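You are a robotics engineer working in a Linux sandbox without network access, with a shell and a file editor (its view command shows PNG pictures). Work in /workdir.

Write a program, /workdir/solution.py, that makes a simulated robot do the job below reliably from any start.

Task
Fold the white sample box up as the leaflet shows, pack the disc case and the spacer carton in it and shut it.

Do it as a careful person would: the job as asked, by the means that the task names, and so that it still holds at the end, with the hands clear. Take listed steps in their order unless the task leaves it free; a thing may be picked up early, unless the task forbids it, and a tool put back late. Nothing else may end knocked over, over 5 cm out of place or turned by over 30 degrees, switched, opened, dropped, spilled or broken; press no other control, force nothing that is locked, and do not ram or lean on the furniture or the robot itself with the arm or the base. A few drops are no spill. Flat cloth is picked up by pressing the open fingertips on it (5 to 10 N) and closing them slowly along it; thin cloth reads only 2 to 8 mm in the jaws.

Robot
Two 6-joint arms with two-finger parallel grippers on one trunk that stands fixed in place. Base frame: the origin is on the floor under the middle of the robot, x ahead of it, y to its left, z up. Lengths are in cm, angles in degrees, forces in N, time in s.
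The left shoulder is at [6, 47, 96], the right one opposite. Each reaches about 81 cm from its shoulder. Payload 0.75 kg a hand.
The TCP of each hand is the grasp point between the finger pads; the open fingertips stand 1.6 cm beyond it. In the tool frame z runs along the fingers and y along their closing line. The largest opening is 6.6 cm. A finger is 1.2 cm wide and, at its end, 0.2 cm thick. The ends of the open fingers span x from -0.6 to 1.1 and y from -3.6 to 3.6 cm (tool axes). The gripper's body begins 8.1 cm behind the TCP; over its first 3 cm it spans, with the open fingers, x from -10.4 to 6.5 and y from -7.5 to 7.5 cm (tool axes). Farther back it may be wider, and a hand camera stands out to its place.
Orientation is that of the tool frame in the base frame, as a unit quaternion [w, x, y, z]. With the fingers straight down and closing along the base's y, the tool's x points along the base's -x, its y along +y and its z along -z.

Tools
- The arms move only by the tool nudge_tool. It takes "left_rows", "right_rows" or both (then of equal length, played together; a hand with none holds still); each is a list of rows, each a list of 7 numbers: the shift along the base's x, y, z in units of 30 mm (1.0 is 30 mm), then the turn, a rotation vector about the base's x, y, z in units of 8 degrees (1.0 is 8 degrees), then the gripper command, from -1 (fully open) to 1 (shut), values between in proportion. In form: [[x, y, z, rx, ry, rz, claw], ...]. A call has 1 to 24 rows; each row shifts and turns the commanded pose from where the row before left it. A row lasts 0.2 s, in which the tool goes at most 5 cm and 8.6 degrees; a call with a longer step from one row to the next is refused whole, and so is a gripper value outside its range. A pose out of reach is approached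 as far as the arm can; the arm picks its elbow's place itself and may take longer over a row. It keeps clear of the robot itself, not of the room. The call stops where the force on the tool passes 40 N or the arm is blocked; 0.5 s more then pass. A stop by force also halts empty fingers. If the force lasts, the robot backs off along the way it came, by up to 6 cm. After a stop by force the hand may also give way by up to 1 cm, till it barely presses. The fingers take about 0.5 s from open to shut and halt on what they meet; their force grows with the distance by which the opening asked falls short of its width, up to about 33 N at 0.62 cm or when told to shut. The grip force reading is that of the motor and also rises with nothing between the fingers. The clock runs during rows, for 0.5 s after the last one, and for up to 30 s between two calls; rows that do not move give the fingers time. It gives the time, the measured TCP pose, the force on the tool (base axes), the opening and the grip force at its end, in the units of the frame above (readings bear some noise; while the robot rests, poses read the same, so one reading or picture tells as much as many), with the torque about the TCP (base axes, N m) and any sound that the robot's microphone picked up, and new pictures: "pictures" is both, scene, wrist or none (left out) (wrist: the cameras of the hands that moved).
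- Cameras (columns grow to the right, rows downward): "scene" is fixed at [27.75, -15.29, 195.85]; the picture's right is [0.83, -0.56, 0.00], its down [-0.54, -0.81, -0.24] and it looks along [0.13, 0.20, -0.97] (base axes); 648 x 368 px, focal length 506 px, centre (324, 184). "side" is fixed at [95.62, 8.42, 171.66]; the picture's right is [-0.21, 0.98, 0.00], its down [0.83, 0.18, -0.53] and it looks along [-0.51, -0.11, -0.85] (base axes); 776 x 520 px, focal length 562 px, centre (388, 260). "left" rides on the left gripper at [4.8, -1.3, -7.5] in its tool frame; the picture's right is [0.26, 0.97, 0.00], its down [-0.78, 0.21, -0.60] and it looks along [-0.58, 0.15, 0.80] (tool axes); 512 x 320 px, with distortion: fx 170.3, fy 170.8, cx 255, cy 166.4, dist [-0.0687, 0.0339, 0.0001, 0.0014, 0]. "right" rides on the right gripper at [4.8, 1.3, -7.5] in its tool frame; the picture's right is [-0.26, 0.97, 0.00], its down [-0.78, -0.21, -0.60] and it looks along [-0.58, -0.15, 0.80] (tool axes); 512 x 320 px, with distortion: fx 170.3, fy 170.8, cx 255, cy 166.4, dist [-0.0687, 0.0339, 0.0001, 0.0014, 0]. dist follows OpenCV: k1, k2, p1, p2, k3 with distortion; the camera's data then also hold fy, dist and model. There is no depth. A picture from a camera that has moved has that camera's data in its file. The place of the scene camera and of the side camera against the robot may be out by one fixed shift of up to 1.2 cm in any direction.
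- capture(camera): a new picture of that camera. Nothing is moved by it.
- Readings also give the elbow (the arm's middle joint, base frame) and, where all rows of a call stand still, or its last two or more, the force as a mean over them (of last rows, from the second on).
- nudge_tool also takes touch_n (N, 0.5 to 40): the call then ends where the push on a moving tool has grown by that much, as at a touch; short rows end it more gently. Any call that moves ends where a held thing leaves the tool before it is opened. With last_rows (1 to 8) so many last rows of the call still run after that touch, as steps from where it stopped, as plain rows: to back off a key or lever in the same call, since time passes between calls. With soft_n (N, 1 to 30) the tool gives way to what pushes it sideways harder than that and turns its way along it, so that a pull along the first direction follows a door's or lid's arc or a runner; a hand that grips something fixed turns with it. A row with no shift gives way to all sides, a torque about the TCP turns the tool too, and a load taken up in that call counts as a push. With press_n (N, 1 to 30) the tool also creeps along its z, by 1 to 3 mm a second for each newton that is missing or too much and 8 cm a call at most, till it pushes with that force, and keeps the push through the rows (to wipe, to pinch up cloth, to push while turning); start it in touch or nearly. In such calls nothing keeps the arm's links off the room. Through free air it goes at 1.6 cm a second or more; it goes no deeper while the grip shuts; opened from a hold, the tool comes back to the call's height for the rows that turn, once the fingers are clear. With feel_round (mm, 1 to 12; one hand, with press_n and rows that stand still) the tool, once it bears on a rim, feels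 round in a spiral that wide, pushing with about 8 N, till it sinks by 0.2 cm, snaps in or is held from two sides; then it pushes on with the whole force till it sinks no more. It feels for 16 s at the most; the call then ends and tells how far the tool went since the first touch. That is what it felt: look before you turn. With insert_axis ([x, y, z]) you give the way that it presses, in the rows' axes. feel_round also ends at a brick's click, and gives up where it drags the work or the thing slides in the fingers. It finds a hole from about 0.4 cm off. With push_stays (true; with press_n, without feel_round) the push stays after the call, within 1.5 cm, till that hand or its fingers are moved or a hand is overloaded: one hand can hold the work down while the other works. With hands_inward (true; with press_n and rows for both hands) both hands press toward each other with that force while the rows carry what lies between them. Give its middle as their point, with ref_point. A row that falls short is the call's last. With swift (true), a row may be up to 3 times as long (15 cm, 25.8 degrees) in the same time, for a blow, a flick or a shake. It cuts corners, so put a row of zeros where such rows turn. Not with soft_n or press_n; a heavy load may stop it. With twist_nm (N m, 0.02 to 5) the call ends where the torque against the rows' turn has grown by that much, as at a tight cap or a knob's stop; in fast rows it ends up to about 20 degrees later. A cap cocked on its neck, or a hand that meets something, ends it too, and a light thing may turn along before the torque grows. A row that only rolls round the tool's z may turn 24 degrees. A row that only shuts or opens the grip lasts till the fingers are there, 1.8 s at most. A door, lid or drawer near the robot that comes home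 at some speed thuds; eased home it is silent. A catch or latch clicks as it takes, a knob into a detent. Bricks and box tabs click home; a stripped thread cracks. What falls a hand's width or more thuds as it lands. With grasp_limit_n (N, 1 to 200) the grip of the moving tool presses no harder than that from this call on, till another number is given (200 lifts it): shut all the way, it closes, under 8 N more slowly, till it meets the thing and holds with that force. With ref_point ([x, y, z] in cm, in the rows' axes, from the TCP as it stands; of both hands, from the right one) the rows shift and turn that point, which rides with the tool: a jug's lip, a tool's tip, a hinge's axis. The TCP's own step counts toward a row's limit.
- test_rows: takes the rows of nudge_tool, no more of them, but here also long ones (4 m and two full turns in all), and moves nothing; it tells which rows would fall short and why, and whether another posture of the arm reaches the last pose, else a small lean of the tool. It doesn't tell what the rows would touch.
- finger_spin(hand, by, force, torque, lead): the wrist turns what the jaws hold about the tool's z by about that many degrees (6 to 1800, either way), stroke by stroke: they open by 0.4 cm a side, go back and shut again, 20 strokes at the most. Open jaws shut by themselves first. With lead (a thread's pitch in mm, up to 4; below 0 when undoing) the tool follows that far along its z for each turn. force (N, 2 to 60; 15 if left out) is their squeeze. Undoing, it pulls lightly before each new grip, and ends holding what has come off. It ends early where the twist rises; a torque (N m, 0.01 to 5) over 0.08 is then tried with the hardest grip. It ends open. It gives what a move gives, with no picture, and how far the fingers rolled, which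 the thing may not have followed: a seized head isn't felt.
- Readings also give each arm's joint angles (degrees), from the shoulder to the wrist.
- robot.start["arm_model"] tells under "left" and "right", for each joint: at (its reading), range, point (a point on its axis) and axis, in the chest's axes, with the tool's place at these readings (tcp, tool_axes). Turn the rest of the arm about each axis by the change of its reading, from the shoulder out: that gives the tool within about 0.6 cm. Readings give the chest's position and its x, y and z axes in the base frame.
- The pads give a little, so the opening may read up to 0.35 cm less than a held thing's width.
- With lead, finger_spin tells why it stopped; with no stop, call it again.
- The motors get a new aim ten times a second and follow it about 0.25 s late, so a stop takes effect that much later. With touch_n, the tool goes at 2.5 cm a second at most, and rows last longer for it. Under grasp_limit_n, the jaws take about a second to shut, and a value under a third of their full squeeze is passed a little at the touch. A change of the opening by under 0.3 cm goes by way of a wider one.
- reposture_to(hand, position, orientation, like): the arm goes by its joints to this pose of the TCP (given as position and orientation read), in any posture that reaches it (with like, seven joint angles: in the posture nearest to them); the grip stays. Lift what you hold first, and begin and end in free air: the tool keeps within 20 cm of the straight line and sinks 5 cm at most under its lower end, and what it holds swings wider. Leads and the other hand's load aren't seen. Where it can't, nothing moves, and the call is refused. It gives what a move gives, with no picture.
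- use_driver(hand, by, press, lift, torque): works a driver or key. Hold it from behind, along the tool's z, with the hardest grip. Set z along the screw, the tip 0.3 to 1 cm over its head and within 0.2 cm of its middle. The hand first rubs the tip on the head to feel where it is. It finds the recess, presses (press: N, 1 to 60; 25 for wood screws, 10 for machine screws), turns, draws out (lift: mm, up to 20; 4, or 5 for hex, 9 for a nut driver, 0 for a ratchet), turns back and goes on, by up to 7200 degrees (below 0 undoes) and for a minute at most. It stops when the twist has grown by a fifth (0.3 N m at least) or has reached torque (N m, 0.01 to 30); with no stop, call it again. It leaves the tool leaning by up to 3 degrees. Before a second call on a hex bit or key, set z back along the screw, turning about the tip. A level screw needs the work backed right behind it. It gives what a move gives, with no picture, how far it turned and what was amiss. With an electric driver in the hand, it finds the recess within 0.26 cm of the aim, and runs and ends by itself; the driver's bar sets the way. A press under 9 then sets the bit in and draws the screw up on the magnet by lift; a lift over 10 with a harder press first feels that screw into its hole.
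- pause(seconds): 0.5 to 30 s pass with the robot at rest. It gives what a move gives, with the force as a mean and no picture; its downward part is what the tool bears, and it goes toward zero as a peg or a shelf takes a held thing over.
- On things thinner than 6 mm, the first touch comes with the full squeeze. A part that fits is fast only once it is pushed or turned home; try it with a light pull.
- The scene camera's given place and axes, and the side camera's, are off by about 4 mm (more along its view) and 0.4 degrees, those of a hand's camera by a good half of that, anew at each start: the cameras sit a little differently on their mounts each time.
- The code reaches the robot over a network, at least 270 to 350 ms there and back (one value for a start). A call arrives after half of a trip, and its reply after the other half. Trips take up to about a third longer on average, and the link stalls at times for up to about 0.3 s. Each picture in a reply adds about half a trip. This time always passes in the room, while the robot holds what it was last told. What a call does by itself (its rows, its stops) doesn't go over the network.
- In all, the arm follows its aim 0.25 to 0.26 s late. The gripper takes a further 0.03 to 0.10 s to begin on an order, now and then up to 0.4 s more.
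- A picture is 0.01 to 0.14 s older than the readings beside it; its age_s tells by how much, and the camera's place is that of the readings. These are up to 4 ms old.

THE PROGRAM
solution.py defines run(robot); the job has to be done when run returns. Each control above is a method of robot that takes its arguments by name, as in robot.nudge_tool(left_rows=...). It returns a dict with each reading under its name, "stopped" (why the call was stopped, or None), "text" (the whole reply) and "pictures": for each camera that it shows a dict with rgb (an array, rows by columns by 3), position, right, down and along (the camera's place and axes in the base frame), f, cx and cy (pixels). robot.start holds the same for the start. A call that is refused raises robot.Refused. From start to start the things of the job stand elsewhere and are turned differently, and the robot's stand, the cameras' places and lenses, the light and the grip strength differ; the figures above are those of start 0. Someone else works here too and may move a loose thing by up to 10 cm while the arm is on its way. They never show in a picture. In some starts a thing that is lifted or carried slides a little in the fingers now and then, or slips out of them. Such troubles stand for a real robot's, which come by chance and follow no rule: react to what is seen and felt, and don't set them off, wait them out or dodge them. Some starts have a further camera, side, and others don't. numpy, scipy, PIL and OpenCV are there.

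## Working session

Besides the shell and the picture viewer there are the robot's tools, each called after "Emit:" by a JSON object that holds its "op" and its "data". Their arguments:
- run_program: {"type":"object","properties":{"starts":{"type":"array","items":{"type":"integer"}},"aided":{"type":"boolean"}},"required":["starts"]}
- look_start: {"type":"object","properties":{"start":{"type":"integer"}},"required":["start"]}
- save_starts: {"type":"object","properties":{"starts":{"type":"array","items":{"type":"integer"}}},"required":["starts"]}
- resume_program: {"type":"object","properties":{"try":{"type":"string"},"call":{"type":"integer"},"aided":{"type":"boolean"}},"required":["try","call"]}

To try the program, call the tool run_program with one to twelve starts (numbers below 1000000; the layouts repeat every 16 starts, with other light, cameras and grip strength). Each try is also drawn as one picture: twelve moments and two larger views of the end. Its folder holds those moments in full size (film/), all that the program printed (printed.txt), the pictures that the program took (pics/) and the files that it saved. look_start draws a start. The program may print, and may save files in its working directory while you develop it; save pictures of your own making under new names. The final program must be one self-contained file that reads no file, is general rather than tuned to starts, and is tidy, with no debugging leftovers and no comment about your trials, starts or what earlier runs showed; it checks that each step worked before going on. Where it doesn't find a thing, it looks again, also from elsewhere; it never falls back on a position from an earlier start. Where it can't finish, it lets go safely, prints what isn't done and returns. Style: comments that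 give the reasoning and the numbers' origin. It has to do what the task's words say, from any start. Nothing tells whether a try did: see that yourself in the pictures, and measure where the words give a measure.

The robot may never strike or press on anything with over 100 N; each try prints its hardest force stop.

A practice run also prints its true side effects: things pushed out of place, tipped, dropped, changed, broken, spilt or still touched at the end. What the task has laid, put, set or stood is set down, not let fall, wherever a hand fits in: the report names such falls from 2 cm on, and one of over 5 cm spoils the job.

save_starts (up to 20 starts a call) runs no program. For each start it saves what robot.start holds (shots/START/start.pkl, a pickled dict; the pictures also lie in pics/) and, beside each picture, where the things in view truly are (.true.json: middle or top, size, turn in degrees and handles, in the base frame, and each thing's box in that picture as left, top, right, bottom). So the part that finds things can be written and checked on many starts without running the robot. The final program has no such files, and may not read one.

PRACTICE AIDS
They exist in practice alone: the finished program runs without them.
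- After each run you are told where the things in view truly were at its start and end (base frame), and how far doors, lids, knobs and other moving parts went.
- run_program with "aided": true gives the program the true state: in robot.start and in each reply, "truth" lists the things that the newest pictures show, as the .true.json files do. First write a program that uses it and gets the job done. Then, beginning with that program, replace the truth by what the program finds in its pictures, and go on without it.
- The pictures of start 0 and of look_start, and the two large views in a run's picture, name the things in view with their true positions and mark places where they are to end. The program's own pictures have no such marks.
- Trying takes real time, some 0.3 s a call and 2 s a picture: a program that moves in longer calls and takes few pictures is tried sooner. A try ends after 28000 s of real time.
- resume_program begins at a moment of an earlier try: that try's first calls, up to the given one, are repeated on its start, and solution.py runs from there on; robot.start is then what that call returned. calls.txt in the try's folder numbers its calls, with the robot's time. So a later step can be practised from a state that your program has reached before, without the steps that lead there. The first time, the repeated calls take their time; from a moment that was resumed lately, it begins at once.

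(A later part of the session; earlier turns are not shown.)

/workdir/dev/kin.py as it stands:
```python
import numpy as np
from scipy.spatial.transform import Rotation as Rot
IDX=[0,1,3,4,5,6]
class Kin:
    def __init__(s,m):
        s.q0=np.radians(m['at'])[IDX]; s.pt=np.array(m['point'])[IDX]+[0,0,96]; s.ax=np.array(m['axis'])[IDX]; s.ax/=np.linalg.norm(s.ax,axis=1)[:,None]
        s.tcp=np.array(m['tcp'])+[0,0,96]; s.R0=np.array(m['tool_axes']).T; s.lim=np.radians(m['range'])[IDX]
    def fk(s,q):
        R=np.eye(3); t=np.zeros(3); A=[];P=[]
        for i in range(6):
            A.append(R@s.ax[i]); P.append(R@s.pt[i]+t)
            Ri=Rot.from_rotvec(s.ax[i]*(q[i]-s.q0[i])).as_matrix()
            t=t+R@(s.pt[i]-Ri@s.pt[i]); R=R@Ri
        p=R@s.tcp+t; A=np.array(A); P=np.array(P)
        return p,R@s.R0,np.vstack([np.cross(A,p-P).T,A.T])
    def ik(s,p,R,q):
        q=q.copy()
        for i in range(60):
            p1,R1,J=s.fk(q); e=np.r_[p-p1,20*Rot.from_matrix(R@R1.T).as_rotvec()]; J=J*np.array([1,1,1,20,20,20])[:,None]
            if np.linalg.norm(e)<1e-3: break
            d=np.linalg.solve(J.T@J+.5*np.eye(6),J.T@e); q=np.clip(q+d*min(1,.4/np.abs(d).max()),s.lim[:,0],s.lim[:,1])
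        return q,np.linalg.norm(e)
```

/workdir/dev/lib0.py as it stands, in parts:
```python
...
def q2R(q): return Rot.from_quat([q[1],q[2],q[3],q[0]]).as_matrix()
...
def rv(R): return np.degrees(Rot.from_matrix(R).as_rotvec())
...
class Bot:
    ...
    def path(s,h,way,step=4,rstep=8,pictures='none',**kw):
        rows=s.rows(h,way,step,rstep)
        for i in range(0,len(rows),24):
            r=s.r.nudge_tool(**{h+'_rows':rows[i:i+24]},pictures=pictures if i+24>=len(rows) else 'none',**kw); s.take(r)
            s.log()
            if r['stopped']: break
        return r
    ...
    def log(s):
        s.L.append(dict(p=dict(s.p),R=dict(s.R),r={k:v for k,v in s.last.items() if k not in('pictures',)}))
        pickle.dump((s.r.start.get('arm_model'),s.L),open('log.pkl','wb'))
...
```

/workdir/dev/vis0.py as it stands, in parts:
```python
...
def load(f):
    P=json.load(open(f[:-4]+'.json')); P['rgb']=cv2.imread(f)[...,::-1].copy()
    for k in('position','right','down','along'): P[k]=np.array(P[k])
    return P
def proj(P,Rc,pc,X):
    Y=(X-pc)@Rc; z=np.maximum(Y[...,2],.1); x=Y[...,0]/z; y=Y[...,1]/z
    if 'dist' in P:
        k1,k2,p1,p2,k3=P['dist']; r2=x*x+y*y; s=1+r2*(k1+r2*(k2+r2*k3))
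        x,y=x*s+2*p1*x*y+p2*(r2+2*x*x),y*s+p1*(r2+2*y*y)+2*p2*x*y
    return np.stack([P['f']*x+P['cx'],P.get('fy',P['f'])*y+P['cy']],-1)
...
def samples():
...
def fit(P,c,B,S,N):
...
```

View /workdir/dev/a.png

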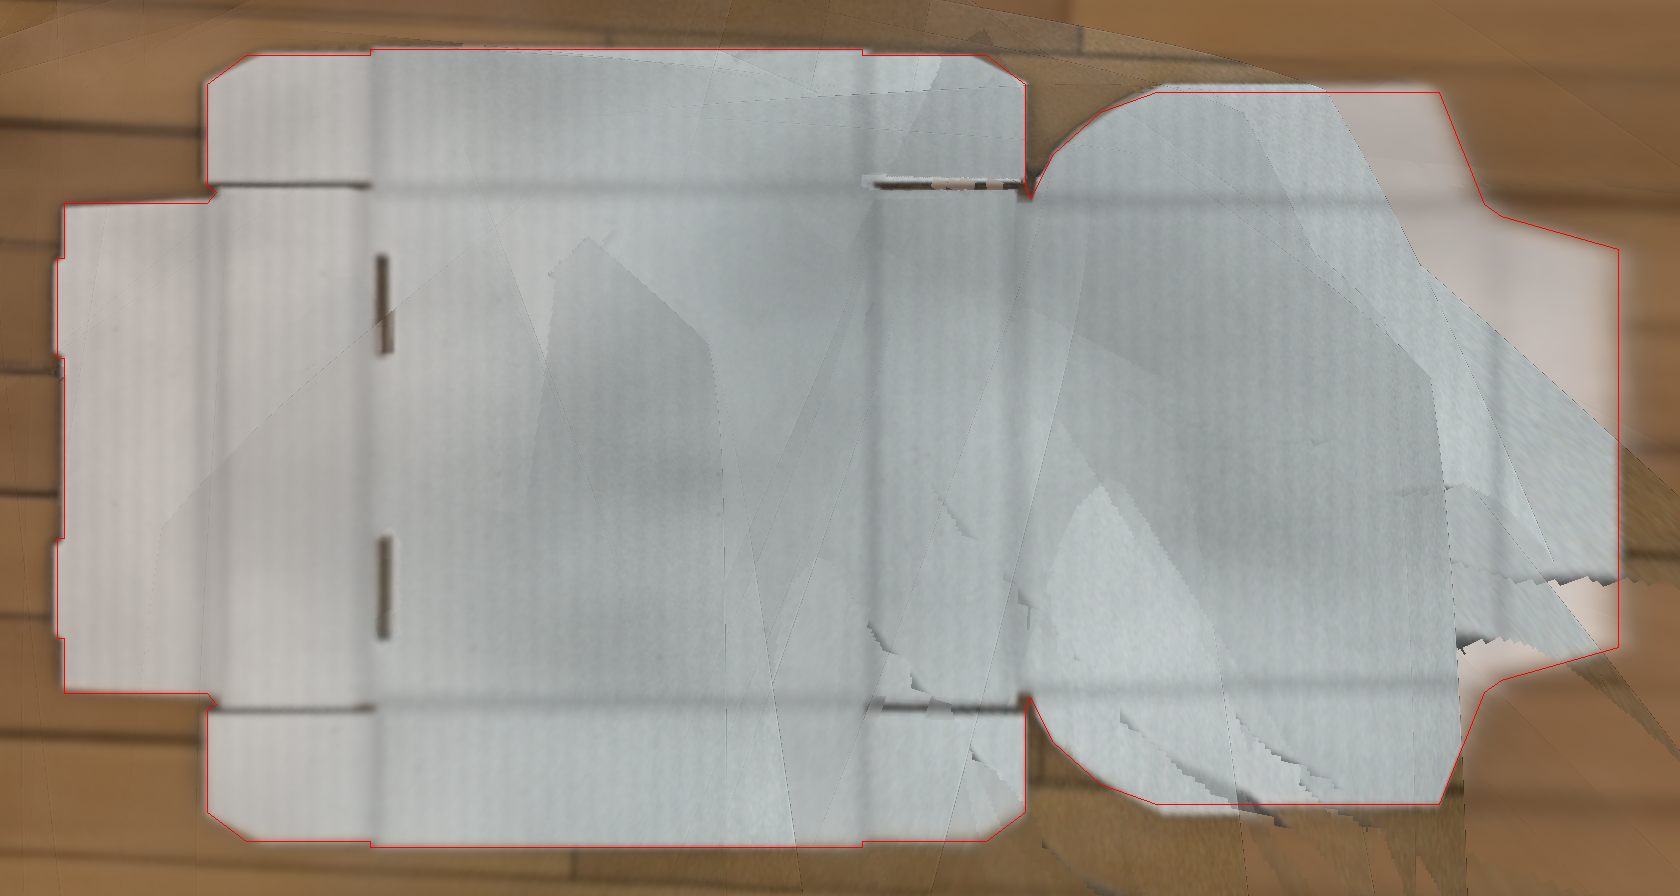

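```bash
cd /workdir; cat > dev/ba.py <<'EOF'
import sys,pickle; sys.path.insert(0,'dev')
from vis0 import *; from kin import *; from lib0 import q2R,rv
from scipy.optimize import least_squares
np.set_printoptions(precision=2,suppress=True,linewidth=200)
T={t['name']:t for t in json.load(open('shots/13/pics/000_scene.true.json'))['things']}
c=np.array(T['white sample box']['centre']);c[2]=74;d=np.array(T['white sample box lid']['centre'])-np.array(T['white sample box inner wall']['centre']); B=Rot.from_rotvec([0,0,np.arctan2(d[1],d[0])-np.pi/2]).as_matrix()
S,N=samples()
# lines: (name, kind, axis, value, from, to, outward sign, fixed)
LN=[('cf','r',1,-9.15,-2.5,2.5,1),('cb','r',1,9.16,-8,8,1),('cl','r',1,14.27,-7.5,7.5,1),('ct','r',1,31.6,-6,6,1),('cs','r',0,9.16,-7,7,1),('cw','r',0,8.7,17,29,1),
('side','e',0,14.25,-8,8,1),('earf','e',0,14.05,-12.5,-9.5,1),('earb','e',0,14.05,9.5,12.5,1),('earfe','e',1,-14.6,10,12.5,-1),('earbe','e',1,14.6,10.3,12.5,1),('iw','e',1,-19.8,-2.7,2.7,-1),('tab','e',1,-20.1,3.8,6.2,-1),('iws','e',0,8.75,-19,-15.5,1),('wing','e',0,12.9,20.5,28.5,1),('tuck','e',1,35.9,-6,6,1),('slot','r',1,-8.35,3.8,6.2,1),('slitf','r',0,9.3,-13.5,-9.7,1),('slitb','r',0,9.3,9.7,13.5,1)]
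obs=[];cams=[];files=[]
for f in sorted(glob.glob('runs/008*/pics/*t.png'))[2:]:
    P=load(f); o=fit(P,c,B,S,N)
    if o is None or o[2]>.35: continue
    Rc,pc=o[0]; im=P['rgb'].astype('f'); w=cv2.GaussianBlur(im[...,2],(0,0),.7); dark=cv2.dilate((im.max(2)<48).astype('u1'),np.ones((9,9)))
    oo=[]
    for li,(nm,kind,ax,v,a,b_,sg) in enumerate(LN):
        for m in ((1,-1) if ax==0 or a>0 else (1,)):
            for s0 in np.arange(a,b_-.9,1.):
                ss=s0+np.linspace(0,1,7); kk=np.arange(-.7,.71,.035)
                X=np.zeros((len(kk),7,3)); mm=m if ax==0 else 1
                X[...,ax]=mm*(v+sg*kk[:,None]); X[...,1-ax]=ss*(m if ax==1 else 1)
                n=np.zeros(3); n[ax]=sg*mm; X[...,2]=.3 if kind=='r' or (pc-X[20,3])@n<0 else 0
                if ((X-pc)@Rc)[...,2].min()<3: continue
                u=proj(P,Rc,pc,X)
                if map_coordinates(dark,[u[...,1],u[...,0]],order=0,cval=1).max()>0: continue
                t=u[20,-1]-u[20,0]; t/=np.linalg.norm(t); nn=np.array([t[1],-t[0]]); sc=abs((u[-1,3]-u[0,3])@nn)/1.4
                if sc<4: continue
                pr=map_coordinates(w,[u[...,1],u[...,0]],order=1).mean(1)
                g=-np.gradient(pr) if kind=='e' else np.convolve(pr,np.r_[[1]*4,[0]*3,[-1.6]*5,[0]*3,[1]*4],'same')/8
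                g[:10]=0;g[-10:]=0; j=g.argmax()
                if j in(10,len(kk)-11) or g[j]<(1.5 if kind=='e' else 2): continue
                oo.append((li,ax,mm,*X[20,3],*u[j,3],*nn))
    if len(oo)>25: obs.append(np.array(oo)); cams.append((P,Rc,pc)); files.append(f)
print(len(obs),sum(map(len,obs)))
V0=np.array([l[3] for l in LN])
def res(x):
    V=V0+x[:len(LN)]; out=[x[[0,1,2,4]]*30,x[:len(LN)]*.3]
    for i,(o,(P,Rc,pc)) in enumerate(zip(obs,cams)):
        y=x[len(LN)+6*i:][:6]; X=o[:,3:6].copy(); X[np.arange(len(o)),o[:,1].astype(int)]=V[o[:,0].astype(int)]*o[:,2]
        out+=[((proj(P,Rot.from_rotvec(y[3:]).as_matrix()@Rc,pc+y[:3],X)-o[:,6:8])*o[:,8:10]).sum(1),y*[1,1,1,10,10,10]]
    return np.concatenate(out)
r=least_squares(res,np.zeros(len(LN)+6*len(obs)),loss='soft_l1',f_scale=.3,max_nfev=30)
print(np.median(np.abs(r.fun)))
for i,l in enumerate(LN): print(l[0],l[3],round(V0[i]+r.x[i],2),sum((o[:,0]==i).sum() for o in obs))
am,L=pickle.load(open(glob.glob('runs/008*')[0]+'/log.pkl','rb'))
D={'left':[],'right':[]}
for i,(P,Rc,pc) in enumerate(cams):
    y=r.x[len(LN)+6*i:][:6]; Rc=B@Rot.from_rotvec(y[3:]).as_matrix()@Rc; pc=c+B@(pc+y[:3]); h='left' if 'left' in files[i] else 'right'
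    ct=np.array([4.8,-1.3 if h=='left' else 1.3,-7.5])
    k=int(np.argmin([np.linalg.norm(np.array(l['r'][h+'_position'])+q2R(l['r'][h+'_orientation'])@ct-P['position'])+1e-4*n for n,l in enumerate(L)])); l=L[k]['r']
    R0=np.array([P['right'],P['down'],P['along']]).T; pm=np.array(l[h+'_position']); Rm=q2R(l[h+'_orientation'])
    dR=Rc@R0.T; q=np.radians(l[h+'_joint angles'])[IDX]; J=Kin(am[h]).fk(q)[2]
    e=np.r_[pc+dR@(pm-P['position'])-pm,np.radians(rv(dR))]
    sg=np.sign(q-np.radians(L[k-1]['r'][h+'_joint angles'])[IDX])
    D[h].append((e,J,Rm,sg,q)); print(files[i][-13:],e[:3],np.degrees(e[3:]),'dq',np.degrees(np.linalg.solve(J,e)),sg,(P['position']-pm)@Rm)
pickle.dump(D,open('dev/err.pkl','wb'))
EOF
time python3 dev/ba.py
```

```text
39 2110
0.1299654717268045
cf -9.15 -9.15 106
cb 9.16 9.16 168
cl 14.27 14.28 106
ct 31.6 31.46 9
cs 9.16 9.12 500
cw 8.7 8.66 73
side 14.25 14.2 439
earf 14.05 14.01 110
earb 14.05 14.01 55
earfe -14.6 -14.67 57
earbe 14.6 14.61 14
iw -19.8 -19.73 32
tab -20.1 -20.02 30
iws 8.75 8.65 117
wing 12.9 12.92 46
tuck 35.9 35.91 3
slot -8.35 -8.45 76
slitf 9.3 9.35 137
slitb 9.3 9.25 32
/008_left.png [-0.28  0.27 -0.27] [ 1.39 -0.72 -0.69] dq [ 0.48 -0.35  0.81 -1.74 -0.86  0.61] [-1.  1. -1. -1. -1. -1.] [ 4.71 -1.22 -7.53]
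/010_left.png [-0.23  0.33 -0.24] [ 1.41 -1.07 -0.63] dq [ 0.52 -0.5   1.02 -1.9  -1.04  0.72] [ 1.  1. -1. -1.  1.  1.] [ 4.71 -1.26 -7.54]
/016_left.png [-0.08  0.06  0.3 ] [ 0.32 -0.26 -1.26] dq [-0.16 -0.55  0.03  3.36  0.48 -4.72] [-1.  1. -1.  1. -1. -1.] [ 4.77 -1.17 -7.51]
/018_left.png [-0.16  0.03  0.33] [-0.19 -0.05 -1.25] dq [-0.27 -0.76  0.37  2.83 -0.78 -3.99] [ 1. -1.  1. -1.  1.  1.] [ 4.77 -1.19 -7.5 ]
/024_left.png [ 0.09 -0.06 -0.06] [ 0.92 -0.   -1.09] dq [-0.06  0.35 -0.88 -1.24  1.22 -0.03] [ 1. -1.  1. -1.  1.  1.] [ 4.78 -1.19 -7.52]
/025_left.png [ 0.15 -0.23 -0.21] [ 1.28  0.13 -1.11] dq [ 0.13  0.85 -1.63 -3.13  1.54  1.93] [-1.  1. -1.  1.  1. -1.] [ 4.76 -1.21 -7.49]
/031_left.png [ 0.07  0.   -0.32] [-0.03 -1.3  -1.35] dq [ 0.   -0.17  1.4  -0.84 -2.31 -0.66] [-1.  1. -1.  1.  1. -1.] [ 4.73 -1.19 -7.5 ]
/033_left.png [-0.02  0.1  -0.07] [ 0.11 -0.51 -1.58] dq [-0.25 -0.24  0.77  0.95 -1.08 -2.54] [ 1.  1.  1.  0. -1. -1.] [ 4.78 -1.17 -7.48]
/039_left.png [-0.34  0.19 -0.2 ] [ 1.58 -0.48 -0.76] dq [ 0.68 -0.32  0.42 -2.22 -0.39  1.34] [-1. -1.  1. -1.  1. -1.] [ 4.74 -1.29 -7.52]
/040_left.png [-0.39  0.2  -0.23] [ 1.58 -0.48 -0.78] dq [ 0.67 -0.31  0.54 -2.13 -0.45  1.24] [ 1.  1. -1.  0.  1.  1.] [ 4.71 -1.27 -7.53]
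/047_left.png [-0.17  0.26 -0.27] [ 1.73 -1.1  -0.13] dq [ 0.6  -0.5   1.12 -2.06 -0.73  0.89] [-1.  1. -1.  1.  1. -1.] [ 4.69 -1.22 -7.54]
/048_left.png [-0.08  0.25 -0.15] [ 1.46 -1.18 -0.35] dq [ 0.56 -0.33  0.7  -1.98 -0.5   0.95] [ 1. -1.  1. -1. -1.  1.] [ 4.72 -1.25 -7.55]
/054_left.png [0.15 0.08 0.09] [ 0.99 -0.85 -0.63] dq [ 0.24  0.13 -0.53 -1.53  0.88  0.39] [ 1. -1.  1. -1. -1.  1.] [ 4.78 -1.17 -7.54]
/056_left.png [ 0.18 -0.06 -0.24] [ 1.38 -1.47 -0.35] dq [ 0.6   0.71 -0.87 -2.46  0.6   1.28] [-1.  0. -1.  1.  1. -1.] [ 4.78 -1.2  -7.54]
/062_left.png [-0.38 -0.02 -0.19] [ 1.03 -1.65 -0.94] dq [ 1.08 -0.33  1.22 -3.6  -1.57  2.64] [-1.  1.  0.  1. -1. -1.] [ 4.7  -1.25 -7.54]
/064_left.png [-0.29 -0.08 -0.16] [ 1.11 -1.85 -0.89] dq [ 1.23 -0.19  0.99 -3.79 -1.16  3.02] [ 1.  1. -1. -1.  1.  1.] [ 4.73 -1.28 -7.49]
/070_left.png [ 0.11 -0.24  0.19] [ 0.68 -0.72 -1.07] dq [ 0.32  0.09 -0.45 -1.03  0.34 -0.24] [ 1.  1. -1. -1.  1.  1.] [ 4.78 -1.19 -7.49]
/072_left.png [ 0.09 -0.15  0.07] [ 0.69 -0.7  -1.36] dq [ 0.19  0.11 -0.34 -1.01  0.21 -0.55] [-1. -1.  1.  1. -1. -1.] [ 4.79 -1.2  -7.46]
/078_left.png [-0.42 -0.08 -0.23] [ 0.58 -1.98 -0.9 ] dq [ 1.1  -0.1   1.28 -3.5  -0.82  2.56] [-1. -1.  1. -1. -1. -1.] [ 4.68 -1.26 -7.48]
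/080_left.png [-0.47 -0.06 -0.28] [ 0.7  -2.24 -1.04] dq [ 1.21 -0.12  1.47 -4.08 -0.99  2.87] [ 0. -1. -1.  1. -1. -1.] [ 4.69 -1.24 -7.51]
/086_left.png [-0.17  0.12 -0.6 ] [ 1.97 -0.72 -0.38] dq [ 0.57  0.35 -0.27 -2.54  0.1   1.33] [ 1. -1.  1.  1. -1. -1.] [ 4.74 -1.17 -7.52]
/087_left.png [-0.06  0.07 -0.57] [ 1.9  -0.63 -0.2 ] dq [ 0.53  0.57 -0.68 -2.37  0.36  1.31] [-1.  1. -1. -1.  1.  1.] [ 4.73 -1.22 -7.52]
102_right.png [-1.06  0.19 -0.46] [-3.68 -4.73  6.18] dq [ 2.39 -0.82  1.17 -5.15 -2.4  -1.87] [-1.  1. -1. -1.  1.  1.] [ 4.76  1.21 -7.58]
103_right.png [-1.13 -0.   -0.78] [-3.51 -4.73  6.2 ] dq [ 2.09 -0.58  1.19 -4.43 -2.28 -3.  ] [-1.  1.  1.  1.  1. -1.] [ 4.78  1.23 -7.58]
109_right.png [-0.73  0.58 -0.16] [-3.69 -4.51  5.91] dq [ 2.24 -0.41  0.4  -5.35 -1.61 -1.48] [ 1. -1. -1. -1.  1.  1.] [ 4.78  1.22 -7.52]
110_right.png [-0.69  0.91  0.06] [-3.6  -4.6   5.99] dq [ 2.48 -0.41  0.42 -5.86 -1.71 -0.81] [ 1.  1. -1. -1. -1.  1.] [ 4.83  1.23 -7.54]
116_right.png [-1.05  0.34  0.2 ] [-2.32 -6.26  6.33] dq [ 3.29 -1.37  1.21 -7.58 -2.2   0.85] [-1.  1. -1.  1. -1.  1.] [ 4.74  1.22 -7.53]
118_right.png [-0.92  0.39  0.01] [-1.31 -6.02  6.45] dq [ 2.64 -0.99  1.44 -5.48 -2.75 -1.66] [ 1. -1.  1. -1. -1. -1.] [ 4.75  1.25 -7.57]
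125_right.png [-0.71  0.08 -0.8 ] [-3.93 -4.42  5.44] dq [ 1.97 -0.66  1.37 -4.77 -2.4  -2.64] [ 1.  1. -1. -1.  1.  1.] [ 4.76  1.25 -7.57]
130_right.png [-0.69  0.81  0.06] [-3.63 -4.68  6.01] dq [ 2.37 -0.25 -0.03 -6.45 -1.11 -0.41] [-1. -1.  1.  1. -1. -1.] [ 4.78  1.19 -7.51]
131_right.png [-0.54  0.65 -0.08] [-3.61 -4.77  5.72] dq [ 2.38 -0.23  0.07 -6.09 -1.3  -0.73] [-1.  1. -1. -1.  1. -1.] [ 4.75  1.19 -7.55]
137_right.png [-0.51  0.15 -0.37] [-4.47 -3.7   5.67] dq [ 2.26 -0.44  0.17 -6.07 -1.04 -0.78] [-1.  1.  1.  1. -1. -1.] [ 4.73  1.24 -7.57]
151_right.png [-0.57  0.16 -0.71] [-2.97 -5.11  5.16] dq [ 2.1  -0.11  0.   -5.54 -1.47 -1.35] [-1. -1.  1.  1.  1.  1.] [ 4.79  1.21 -7.53]
152_right.png [-0.54  0.1  -0.7 ] [-2.87 -4.74  5.09] dq [ 2.03 -0.06 -0.13 -5.48 -1.21 -1.09] [ 1.  1. -1. -1.  1. -1.] [ 4.79  1.22 -7.56]
158_right.png [-0.5   0.43 -0.22] [-3.36 -4.89  5.82] dq [ 2.42 -0.26  0.02 -5.9  -1.57 -0.85] [ 1. -1.  1.  1.  1. -1.] [ 4.82  1.23 -7.55]
159_right.png [-0.68  0.56 -0.13] [-3.45 -4.56  6.07] dq [ 2.21 -0.26 -0.08 -5.87 -1.16 -0.97] [-1.  1. -1.  1. -1.  1.] [ 4.83  1.24 -7.54]
173_right.png [0.14 0.79 0.04] [-3.29 -5.12  3.88] dq [ 2.41  1.18 -2.56 -5.88  0.3  -0.99] [-1. -1. -1.  1.  1. -1.] [ 4.83  1.23 -7.55]
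178_right.png [-0.9   0.34  0.28] [-2.93 -5.36  6.34] dq [ 3.09 -1.06 -0.14 -8.92 -0.99  2.63] [ 1. -1.  1. -1. -1.  1.] [ 4.82  1.23 -7.55]
179_right.png [-0.61  0.21 -0.  ] [-2.21 -4.76  6.45] dq [ 2.14 -0.61  0.16 -5.35 -1.23 -1.36] [-1. -1.  1.  1.  1. -1.] [ 4.82  1.25 -7.55]
real	0m21.368s
user	0m26.478s
sys	0m0.268s
```

```bash
cd /workdir; cat > dev/fit4.py <<'EOF'
import sys,pickle,glob; sys.path.insert(0,'/workdir/dev')
from kin import *; from lib0 import *
am,L=pickle.load(open(glob.glob('runs/008*')[0]+'/log.pkl','rb'))
for h in('right',):
    K=Kin(am[h]); pq=None
    for l in L[1:]:
        r=l['r']; q=np.radians(r[h+'_joint angles'])[IDX]; p,R,J=K.fk(q)
        pm=np.array(r[h+'_position']); Rm=q2R(r[h+'_orientation'])
        dq=np.linalg.solve(J,np.r_[l['p'][h]-pm,np.radians(rv(l['R'][h]@Rm.T))])
        if pq is not None and np.abs(q-pq).max()>.005: print(np.degrees(q).round(),np.degrees(dq),np.sign(q-pq),l['p'][h]-pm,[x for x in r['text'].split('\n') if not x.startswith(('left','right_','chest','t:','right joints'))])
        pq=q
EOF
python3 dev/fit4.py | cut -c1-330 | sed -n 1,75p
```

```text
[ 29.  17. 114.  52.  36. -37.] [ 0.09 -0.29  0.05  1.13  0.06 -0.88] [ 1.  1.  1.  1. -1. -1.] [-0.02  0.25  0.33] []
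[ 30.  17. 120.  60.  31. -42.] [ 0.   -1.15  0.17  0.89 -0.1  -0.76] [ 1.  0.  1.  1. -1. -1.] [0.18 0.17 0.86] []
[ 27.  20. 113.  59.  37. -41.] [-0.26 -0.29 -0.98 -0.25  0.69  0.49] [-1.  1. -1. -1.  1.  1.] [0.49 0.17 0.72] []
[ 33.  20. 118.  64.  29. -46.] [ 0.1  -1.66  0.36  1.2  -0.39 -0.9 ] [ 1. -1.  1.  1. -1. -1.] [0.22 0.22 1.22] []
[ 32.  22. 111.  48.  34. -30.] [ 0.03 -0.1  -1.08 -0.63  0.36  0.42] [-1.  1. -1. -1.  1.  1.] [0.46 0.32 0.55] []
[ 31.  23. 111.  55.  39. -38.] [-0.12 -1.6   0.11  0.3   0.24 -0.05] [-1.  1.  1.  1.  1. -1.] [0.21 0.12 1.25] []
[ 33.  20. 107.  32.  27. -93.] [ 0.34 -1.74 -0.52 -0.13 -0.59  0.11] [ 1. -1. -1. -1. -1. -1.] [0.52 0.55 1.84] []
[ 36.  21.  98.  18.  32. -79.] [ 0.2  -0.13 -1.16 -0.62  0.1   0.53] [ 1.  1. -1. -1.  1.  1.] [0.44 0.42 0.79] []
[ 33.  23. 102.  25.  28. -91.] [-0.25 -0.27  0.09  0.68 -0.56 -0.59] [-1.  1.  1.  1. -1. -1.] [ 0.27 -0.05  0.3 ] []
[  33.   17.  114.   41.   24. -107.] [-0.11 -1.73  0.17  0.83 -0.35 -0.7 ] [-1. -1.  1.  1. -1. -1.] [0.33 0.13 1.4 ] []
[ 34.  17. 110.  38.  28. -92.] [ 0.4  -1.31 -0.93 -0.47 -0.02  0.82] [ 1. -1. -1. -1.  1.  1.] [0.42 0.6  1.61] []
[ 35.  22. 103.  22.  27. -87.] [ 0.24 -0.08 -0.94 -0.37 -0.24  0.29] [ 1.  1. -1. -1. -1.  1.] [0.43 0.46 0.65] []
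[52. 28. 97. 19. 41. 28.] [-0.14 -0.35 -0.39  0.77 -0.24 -0.4 ] [ 1.  1. -1. -1.  1.  1.] [0.26 0.37 0.57] []
[51. 28. 97. 19. 44. 28.] [-0.22 -1.83 -0.14 -0.18  0.12  0.19] [-1. -1.  0.  1.  1.  1.] [0.45 0.22 1.59] []
[50. 32. 91. 20. 44. 24.] [-0.12 -0.17 -1.03  0.18 -0.31 -0.21] [-1.  1. -1.  1.  0. -1.] [0.58 0.55 0.72] []
[53. 28. 99. 20. 41. 29.] [ 0.16 -1.87  0.19 -0.12 -0.44  0.4 ] [ 1. -1.  1.  1. -1.  1.] [0.21 0.39 1.49] []
[52. 30. 97. 22. 40. 30.] [-0.09 -0.2  -0.65  0.12 -0.78  0.09] [-1.  1. -1.  1. -1.  1.] [0.55 0.5  0.57] []
[54. 27. 97. 21. 37. 26.] [-0.01 -1.65 -0.1   0.28 -0.41 -0.86] [ 1. -1.  1. -1. -1. -1.] [0.3  0.43 1.56] []
[ 22.  28.  94.  37.  51. -70.] [ 0.29  0.1  -1.53 -0.14  0.35  0.37] [-1.  1. -1.  1.  1. -1.] [0.53 0.5  0.69] []
[ 22.  34.  85.  32.  57. -66.] [ 0.15  0.09 -1.68 -0.29  0.71  0.72] [ 0.  1. -1. -1.  1.  1.] [0.55 0.35 0.73] []
[ 25.  28.  98.  40.  44. -70.] [ 0.07 -1.79  0.03  0.7  -0.46 -0.22] [ 1. -1.  1.  1. -1. -1.] [0.42 0.32 1.61] []
[ 22.  27. 100.  35.  45. -75.] [-0.02 -1.81 -0.18 -0.23  0.14  0.09] [-1. -1.  1. -1.  1. -1.] [0.41 0.12 1.55] []
[ 20.  27.  96.  38.  49. -71.] [ 0.05 -1.31 -1.17  0.1   0.36  0.73] [-1.  0. -1.  1.  1.  1.] [0.71 0.38 1.71] []
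[ 24.  30.  90.  37.  52. -64.] [ 0.18 -0.29 -0.92 -0.04  0.16  0.22] [ 1.  1. -1. -1.  1.  1.] [0.38 0.35 0.73] []
[ 40.  28.  94.  21.  34. -23.] [ 0.01 -1.99 -0.23 -0.97 -0.5   0.95] [ 1. -1.  1. -1. -1.  1.] [0.6  0.21 2.  ] []
[ 38.  30.  87.  28.  38. -30.] [-0.16 -0.17 -1.25  0.26  0.29 -0.1 ] [-1.  1. -1.  1.  1. -1.] [0.54 0.34 0.94] []
[ 38.  27.  90.  15.  38. -17.] [-0.12 -1.83 -0.18  0.06  0.17  0.02] [-1. -1.  1. -1.  1.  1.] [0.27 0.11 1.83] []
[ 39.  27.  91.  14.  36. -17.] [ 0.09 -0.64 -0.45 -0.02 -0.15 -0.18] [ 1. -1.  1. -1. -1. -1.] [0.25 0.29 0.91] []
[ 39.  21. 104.  25.  26. -26.] [-0.27 -1.97  0.29  1.15 -0.55 -1.07] [-1. -1.  1.  1. -1. -1.] [0.35 0.08 1.72] []
[ 38.  23.  98.  22.  36. -29.] [-0.3  -0.15 -1.22  0.08  0.45 -0.38] [-1.  1. -1. -1.  1. -1.] [0.61 0.21 0.81] []
[25. 24. 96. 27. 48.  4.] [-0.41 -0.99 -0.86  0.33  0.46 -0.15] [-1.  1. -1.  1.  1.  1.] [0.59 0.03 1.31] []
[ 28.  18. 102.  24.  43.   8.] [ 0.05 -1.88  0.1  -0.31 -0.4   0.2 ] [ 1. -1.  1. -1. -1.  1.] [0.26 0.06 1.5 ] []
[23. 26. 93. 26. 52. -0.] [-0.13 -0.38 -0.91  0.09  0.47 -0.21] [-1.  1. -1.  1.  1. -1.] [0.43 0.13 0.79] []
[26. 24. 96. 27. 50.  2.] [ 0.08 -1.89  0.05 -0.18 -0.24  0.36] [ 1. -1.  1.  1. -1.  1.] [0.26 0.13 1.54] []
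[25. 25. 96. 29. 50. -2.] [-0.13 -0.28 -0.2   0.09  0.29 -0.17] [-1.  1.  1.  1. -1. -1.] [ 0.11 -0.01  0.34] []
[25. 22. 98. 26. 46.  2.] [-0.   -2.14  0.07 -0.3  -0.21  0.51] [ 0. -1.  1. -1. -1.  1.] [0.32 0.04 1.75] []
[ 31.  20. 100.  12.  40.   8.] [-0.03 -2.07  0.24 -0.19 -0.3   0.18] [ 1. -1.  1. -1. -1.  1.] [0.24 0.05 1.64] []
[ 32.  21. 100.  15.  38.  10.] [ 0.05 -0.47  0.12  0.41 -0.45 -0.13] [ 1.  1.  1.  1. -1.  1.] [0.08 0.16 0.41] []
[33. 22. 91.  8. 51. 11.] [ 0.13 -0.52 -0.88  0.02  0.56 -0.18] [ 1.  1. -1. -1.  1.  1.] [0.19 0.29 0.91] []
[ 32.  15. 103.   9.  41.   8.] [-0.28 -1.76  0.02  0.16 -0.2  -0.31] [-1. -1.  1.  1. -1. -1.] [ 0.3  -0.05  1.46] []
[ 32.  17. 104.  13.  39.   7.] [ 0.05 -0.46  0.23  0.58 -0.51 -0.37] [ 0.  1.  1.  1. -1. -1.] [0.01 0.17 0.33] []
[ 32.  18. 100.  16.  40.   5.] [ 0.03 -0.31 -0.9   0.39  0.12 -0.58] [ 1.  1. -1.  1.  1. -1.] [0.37 0.37 0.81] []
[ 41.  33.  87.  40.  50. -14.] [-0.18 -0.3  -0.98  0.25  0.54 -0.19] [ 1.  1. -1.  1.  1. -1.] [0.38 0.28 0.85] []
[ 42.  33.  88.  44.  48. -20.] [ 0.14 -2.15  0.02  0.23 -0.18 -0.3 ] [ 1. -1.  1.  1. -1. -1.] [0.2  0.38 2.01] []
[ 38.  33.  92.  50.  48. -21.] [ 0.1  -1.03  0.01  0.14  0.16  0.14] [-1.  1.  1.  1.  1. -1.] [0.02 0.2  0.95] []
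[ 44.  35.  86.  34.  47. -13.] [ 0.01 -0.3  -1.01 -0.36  0.08  0.17] [ 1.  1. -1. -1. -1.  1.] [0.46 0.37 0.77] []
[ 41.  32.  87.  38.  53. -10.] [-0.09 -1.87 -0.16  0.49  0.44  0.14] [-1. -1.  1.  1.  1.  1.] [0.17 0.26 1.84] []
[ 41.  36.  84.  37.  55. -13.] [ 0.15 -0.34 -0.94  0.25  0.37 -0.37] [ 1.  1. -1. -1.  1. -1.] [0.2  0.49 0.83] []
[ 36.  16. 112.  38.  29. -88.] [-0.11 -1.71  0.05  0.36 -0.43 -0.23] [-1. -1.  1.  1. -1. -1.] [0.37 0.13 1.42] []
[  35.   10.  120.   46.   27. -101.] [-0.02 -1.9   0.23  0.19 -0.29  0.21] [-1. -1.  1.  1. -1. -1.] [0.19 0.06 1.35] []
[ 36.  17. 111.  28.  28. -78.] [ 0.31 -0.51 -0.52 -0.14 -0.03  0.34] [ 1.  1. -1. -1.  1.  1.] [0.17 0.41 0.71] []
[ 37.  17. 108.  29.  33. -81.] [ 0.3  -0.81 -0.91 -0.53  0.42  0.68] [ 1.  1. -1.  1.  1. -1.] [0.25 0.46 1.1 ] []
[ 37.  15. 109.  32.  37. -83.] [ 0.11 -1.78 -0.15 -0.12  0.44  0.16] [ 1. -1.  1.  1.  1. -1.] [0.04 0.19 1.46] []
[ 37.  20. 108.  38.  30. -82.] [-0.1  -0.48 -0.43  0.78 -0.51 -0.39] [-1.  1. -1.  1. -1.  1.] [0.48 0.27 0.76] []
[ 39.  38.  75.  32.  47. -29.] [ 0.08 -0.34 -1.16  0.15  0.43  0.06] [ 1.  1. -1. -1.  1.  1.] [0.27 0.44 1.05] []
[ 40.  46.  63.  30.  56. -25.] [ 0.02 -0.46 -0.73  0.13  0.22 -0.  ] [ 1.  1. -1. -1.  1.  1.] [0.23 0.3  0.93] []
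[ 41.  41.  76.  38.  43. -26.] [ 0.29 -2.23  0.17  0.24 -0.6   0.09] [ 1. -1.  1.  1. -1. -1.] [0.21 0.51 2.27] []
[ 39.  33.  82.  38.  45. -36.] [-0.09 -1.93 -0.31 -0.02  0.47 -0.15] [-1. -1.  1. -1.  1. -1.] [0.23 0.16 2.05] []
[ 38.  38.  81.  42.  45. -36.] [-0.26 -0.24 -0.8   0.74 -0.27 -0.6 ] [-1.  1. -1.  1. -1. -1.] [0.61 0.26 0.83] []
[ 42.  41.  70.  28.  49. -24.] [ 0.15 -0.45 -0.72 -0.39 -0.19  0.35] [ 1.  1. -1. -1.  1.  1.] [0.3  0.33 0.88] []
[ 47.  53.  40.   6.  78. -54.] [ 0.07 -0.46 -0.88 -0.16  0.16 -0.2 ] [ 1.  1. -1. -1.  1. -1.] [0.2  0.25 0.99] []
[ 47.  67.  14.   6.  90. -56.] [ -0.35  36.79 -74.28   0.46  36.39   2.41] [-1.  1. -1.  1.  1. -1.] [1.05 0.8  0.23] ['right hand out of reach, approached as far as the arm can: row 3 (row 3: joint 2 at its end (1 is at the shoulder); short by 1.4 cm and 1.0 degrees)']
[ 46.  42.  57.   8.  69. -52.] [-0.39  0.91 -4.22  0.64  1.11 -1.14] [-1. -1.  1.  1. -1.  1.] [1.05 0.83 1.52] []
[ 48.  61.  17.   3.  94. -50.] [  0.36  36.96 -74.34  -0.72  37.46   0.73] [ 1.  1. -1. -1.  1.  1.] [1.19 1.45 0.32] ['right hand out of reach, approached as far as the arm can: row 3 (row 3: the arm is stretched; short by 0.6 cm and 1.0 degrees)']
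[ 51.  48.  52.   1.  72. -52.] [  0.22   3.69 -10.15  -0.72   5.16  -1.19] [ 1. -1.  1. -1. -1. -1.] [1.26 1.56 1.7 ] []
[ 46.  48.  47.   6.  79. -55.] [  0.25   5.86 -12.83  -0.47   6.49  -0.93] [-1. -1. -1.  1.  1. -1.] [1.32 1.57 0.96] []
[ 45.  14. 117.  42.  34. -92.] [ 0.32  1.45 -4.14 -2.93  0.97  2.12] [-1. -1.  1.  1. -1. -1.] [1.31 1.3  0.74] []
[ 48.  15. 112.  30.  33. -78.] [ 0.49  3.39 -5.67 -3.29  1.62  1.92] [ 1.  1. -1. -1. -1.  1.] [1.49 1.78 0.05] []
[ 46.   8. 123.  39.  33. -91.] [ 0.53  2.04 -4.15 -3.34  0.86  2.28] [-1. -1.  1.  1.  1. -1.] [1.24 1.33 0.38] []
[ 44.  17. 113.  46.  35. -92.] [ 0.45  3.13 -5.58 -3.65  1.46  2.71] [-1.  1. -1.  1.  1. -1.] [1.48 1.62 0.07] []
[ 49.  13. 119.  36.  29. -80.] [ 0.54  2.03 -4.39 -3.95  1.03  2.82] [ 1. -1.  1. -1. -1.  1.] [1.22 1.49 0.43] []
[ 45.  11. 123.  39.  29. -88.] [ 0.41  2.26 -4.45 -3.34  1.34  2.16] [-1. -1.  1.  1.  1. -1.] [1.27 1.41 0.32] []
[ 22.  -9. 116.  -1.  73.  23.] [ 0.43  2.99 -3.48  1.04  0.21 -0.8 ] [-1. -1. -1. -1.  1.  1.] [1.43 1.19 0.19] []
```

```bash
cd /workdir; cat > dev/tips.py <<'EOF'
import sys,pickle; sys.path.insert(0,'dev')
from vis0 import *; from lib0 import q2R
out=[]
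for i in (3,9,13):
  s=pickle.load(open(f'shots/{i}/start.pkl','rb'))
  for h in('left','right'):
    P=s['pictures'][h]; R=q2R(s[h+'_orientation']); p=np.array(s[h+'_position']); Rc=np.array([P['right'],P['down'],P['along']]).T
    print(h,(P['position']-p)@R,(R.T@Rc).T.round(3).tolist(),P['f'],P['cx'],P['cy'],P['dist'],P['rgb'].shape)
    im=(255*(P['rgb'][...,::-1]/255.)**.5).astype('u1'); k=4
    im=cv2.resize(im,None,fx=k,fy=k,interpolation=cv2.INTER_CUBIC)
    for y in(-3.3,3.3,-3.5,3.5):
        X=np.array([[-.6,y,1.6],[.6,y,1.6]]); u=(proj(P,Rc,P['position'],X@R.T+p)+.5)*k
        cv2.line(im,tuple(u[0].astype(int)),tuple(u[1].astype(int)),(0,0,255) if abs(y)<3.4 else (0,255,0),1)
    out.append(im[95*k:185*k,170*k:345*k])
cv2.imwrite('dev/a.png',np.vstack([np.hstack(out[j:j+2]) for j in (0,2,4)]))
EOF
python3 dev/tips.py
```

```text
left [ 4.73 -1.21 -7.55] [[0.258, 0.966, 0.001], [-0.776, 0.208, -0.596], [-0.576, 0.153, 0.803]] 170.3 255.0 166.4 [-0.07  0.03  0.    0.    0.  ] (320, 512, 3)
right [ 4.71  1.27 -7.54] [[-0.255, 0.967, -0.002], [-0.775, -0.205, -0.598], [-0.578, -0.151, 0.802]] 170.3 255.0 166.4 [-0.07  0.03  0.    0.    0.  ] (320, 512, 3)
left [ 4.69 -1.31 -7.52] [[0.257, 0.966, 0.002], [-0.776, 0.208, -0.596], [-0.576, 0.152, 0.803]] 170.3 255.0 166.4 [-0.07  0.03  0.    0.    0.  ] (320, 512, 3)
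right [ 4.78  1.18 -7.53] [[-0.257, 0.966, 0.001], [-0.775, -0.205, -0.597], [-0.577, -0.154, 0.802]] 170.3 255.0 166.4 [-0.07  0.03  0.    0.    0.  ] (320, 512, 3)
left [ 4.72 -1.26 -7.56] [[0.257, 0.967, 0.001], [-0.776, 0.206, -0.596], [-0.576, 0.152, 0.803]] 170.3 255.0 166.4 [-0.07  0.03  0.    0.    0.  ] (320, 512, 3)
right [ 4.73  1.22 -7.53] [[-0.257, 0.966, 0.002], [-0.775, -0.205, -0.597], [-0.577, -0.155, 0.802]] 170.3 255.0 166.4 [-0.07  0.03  0.    0.    0.  ] (320, 512, 3)
```

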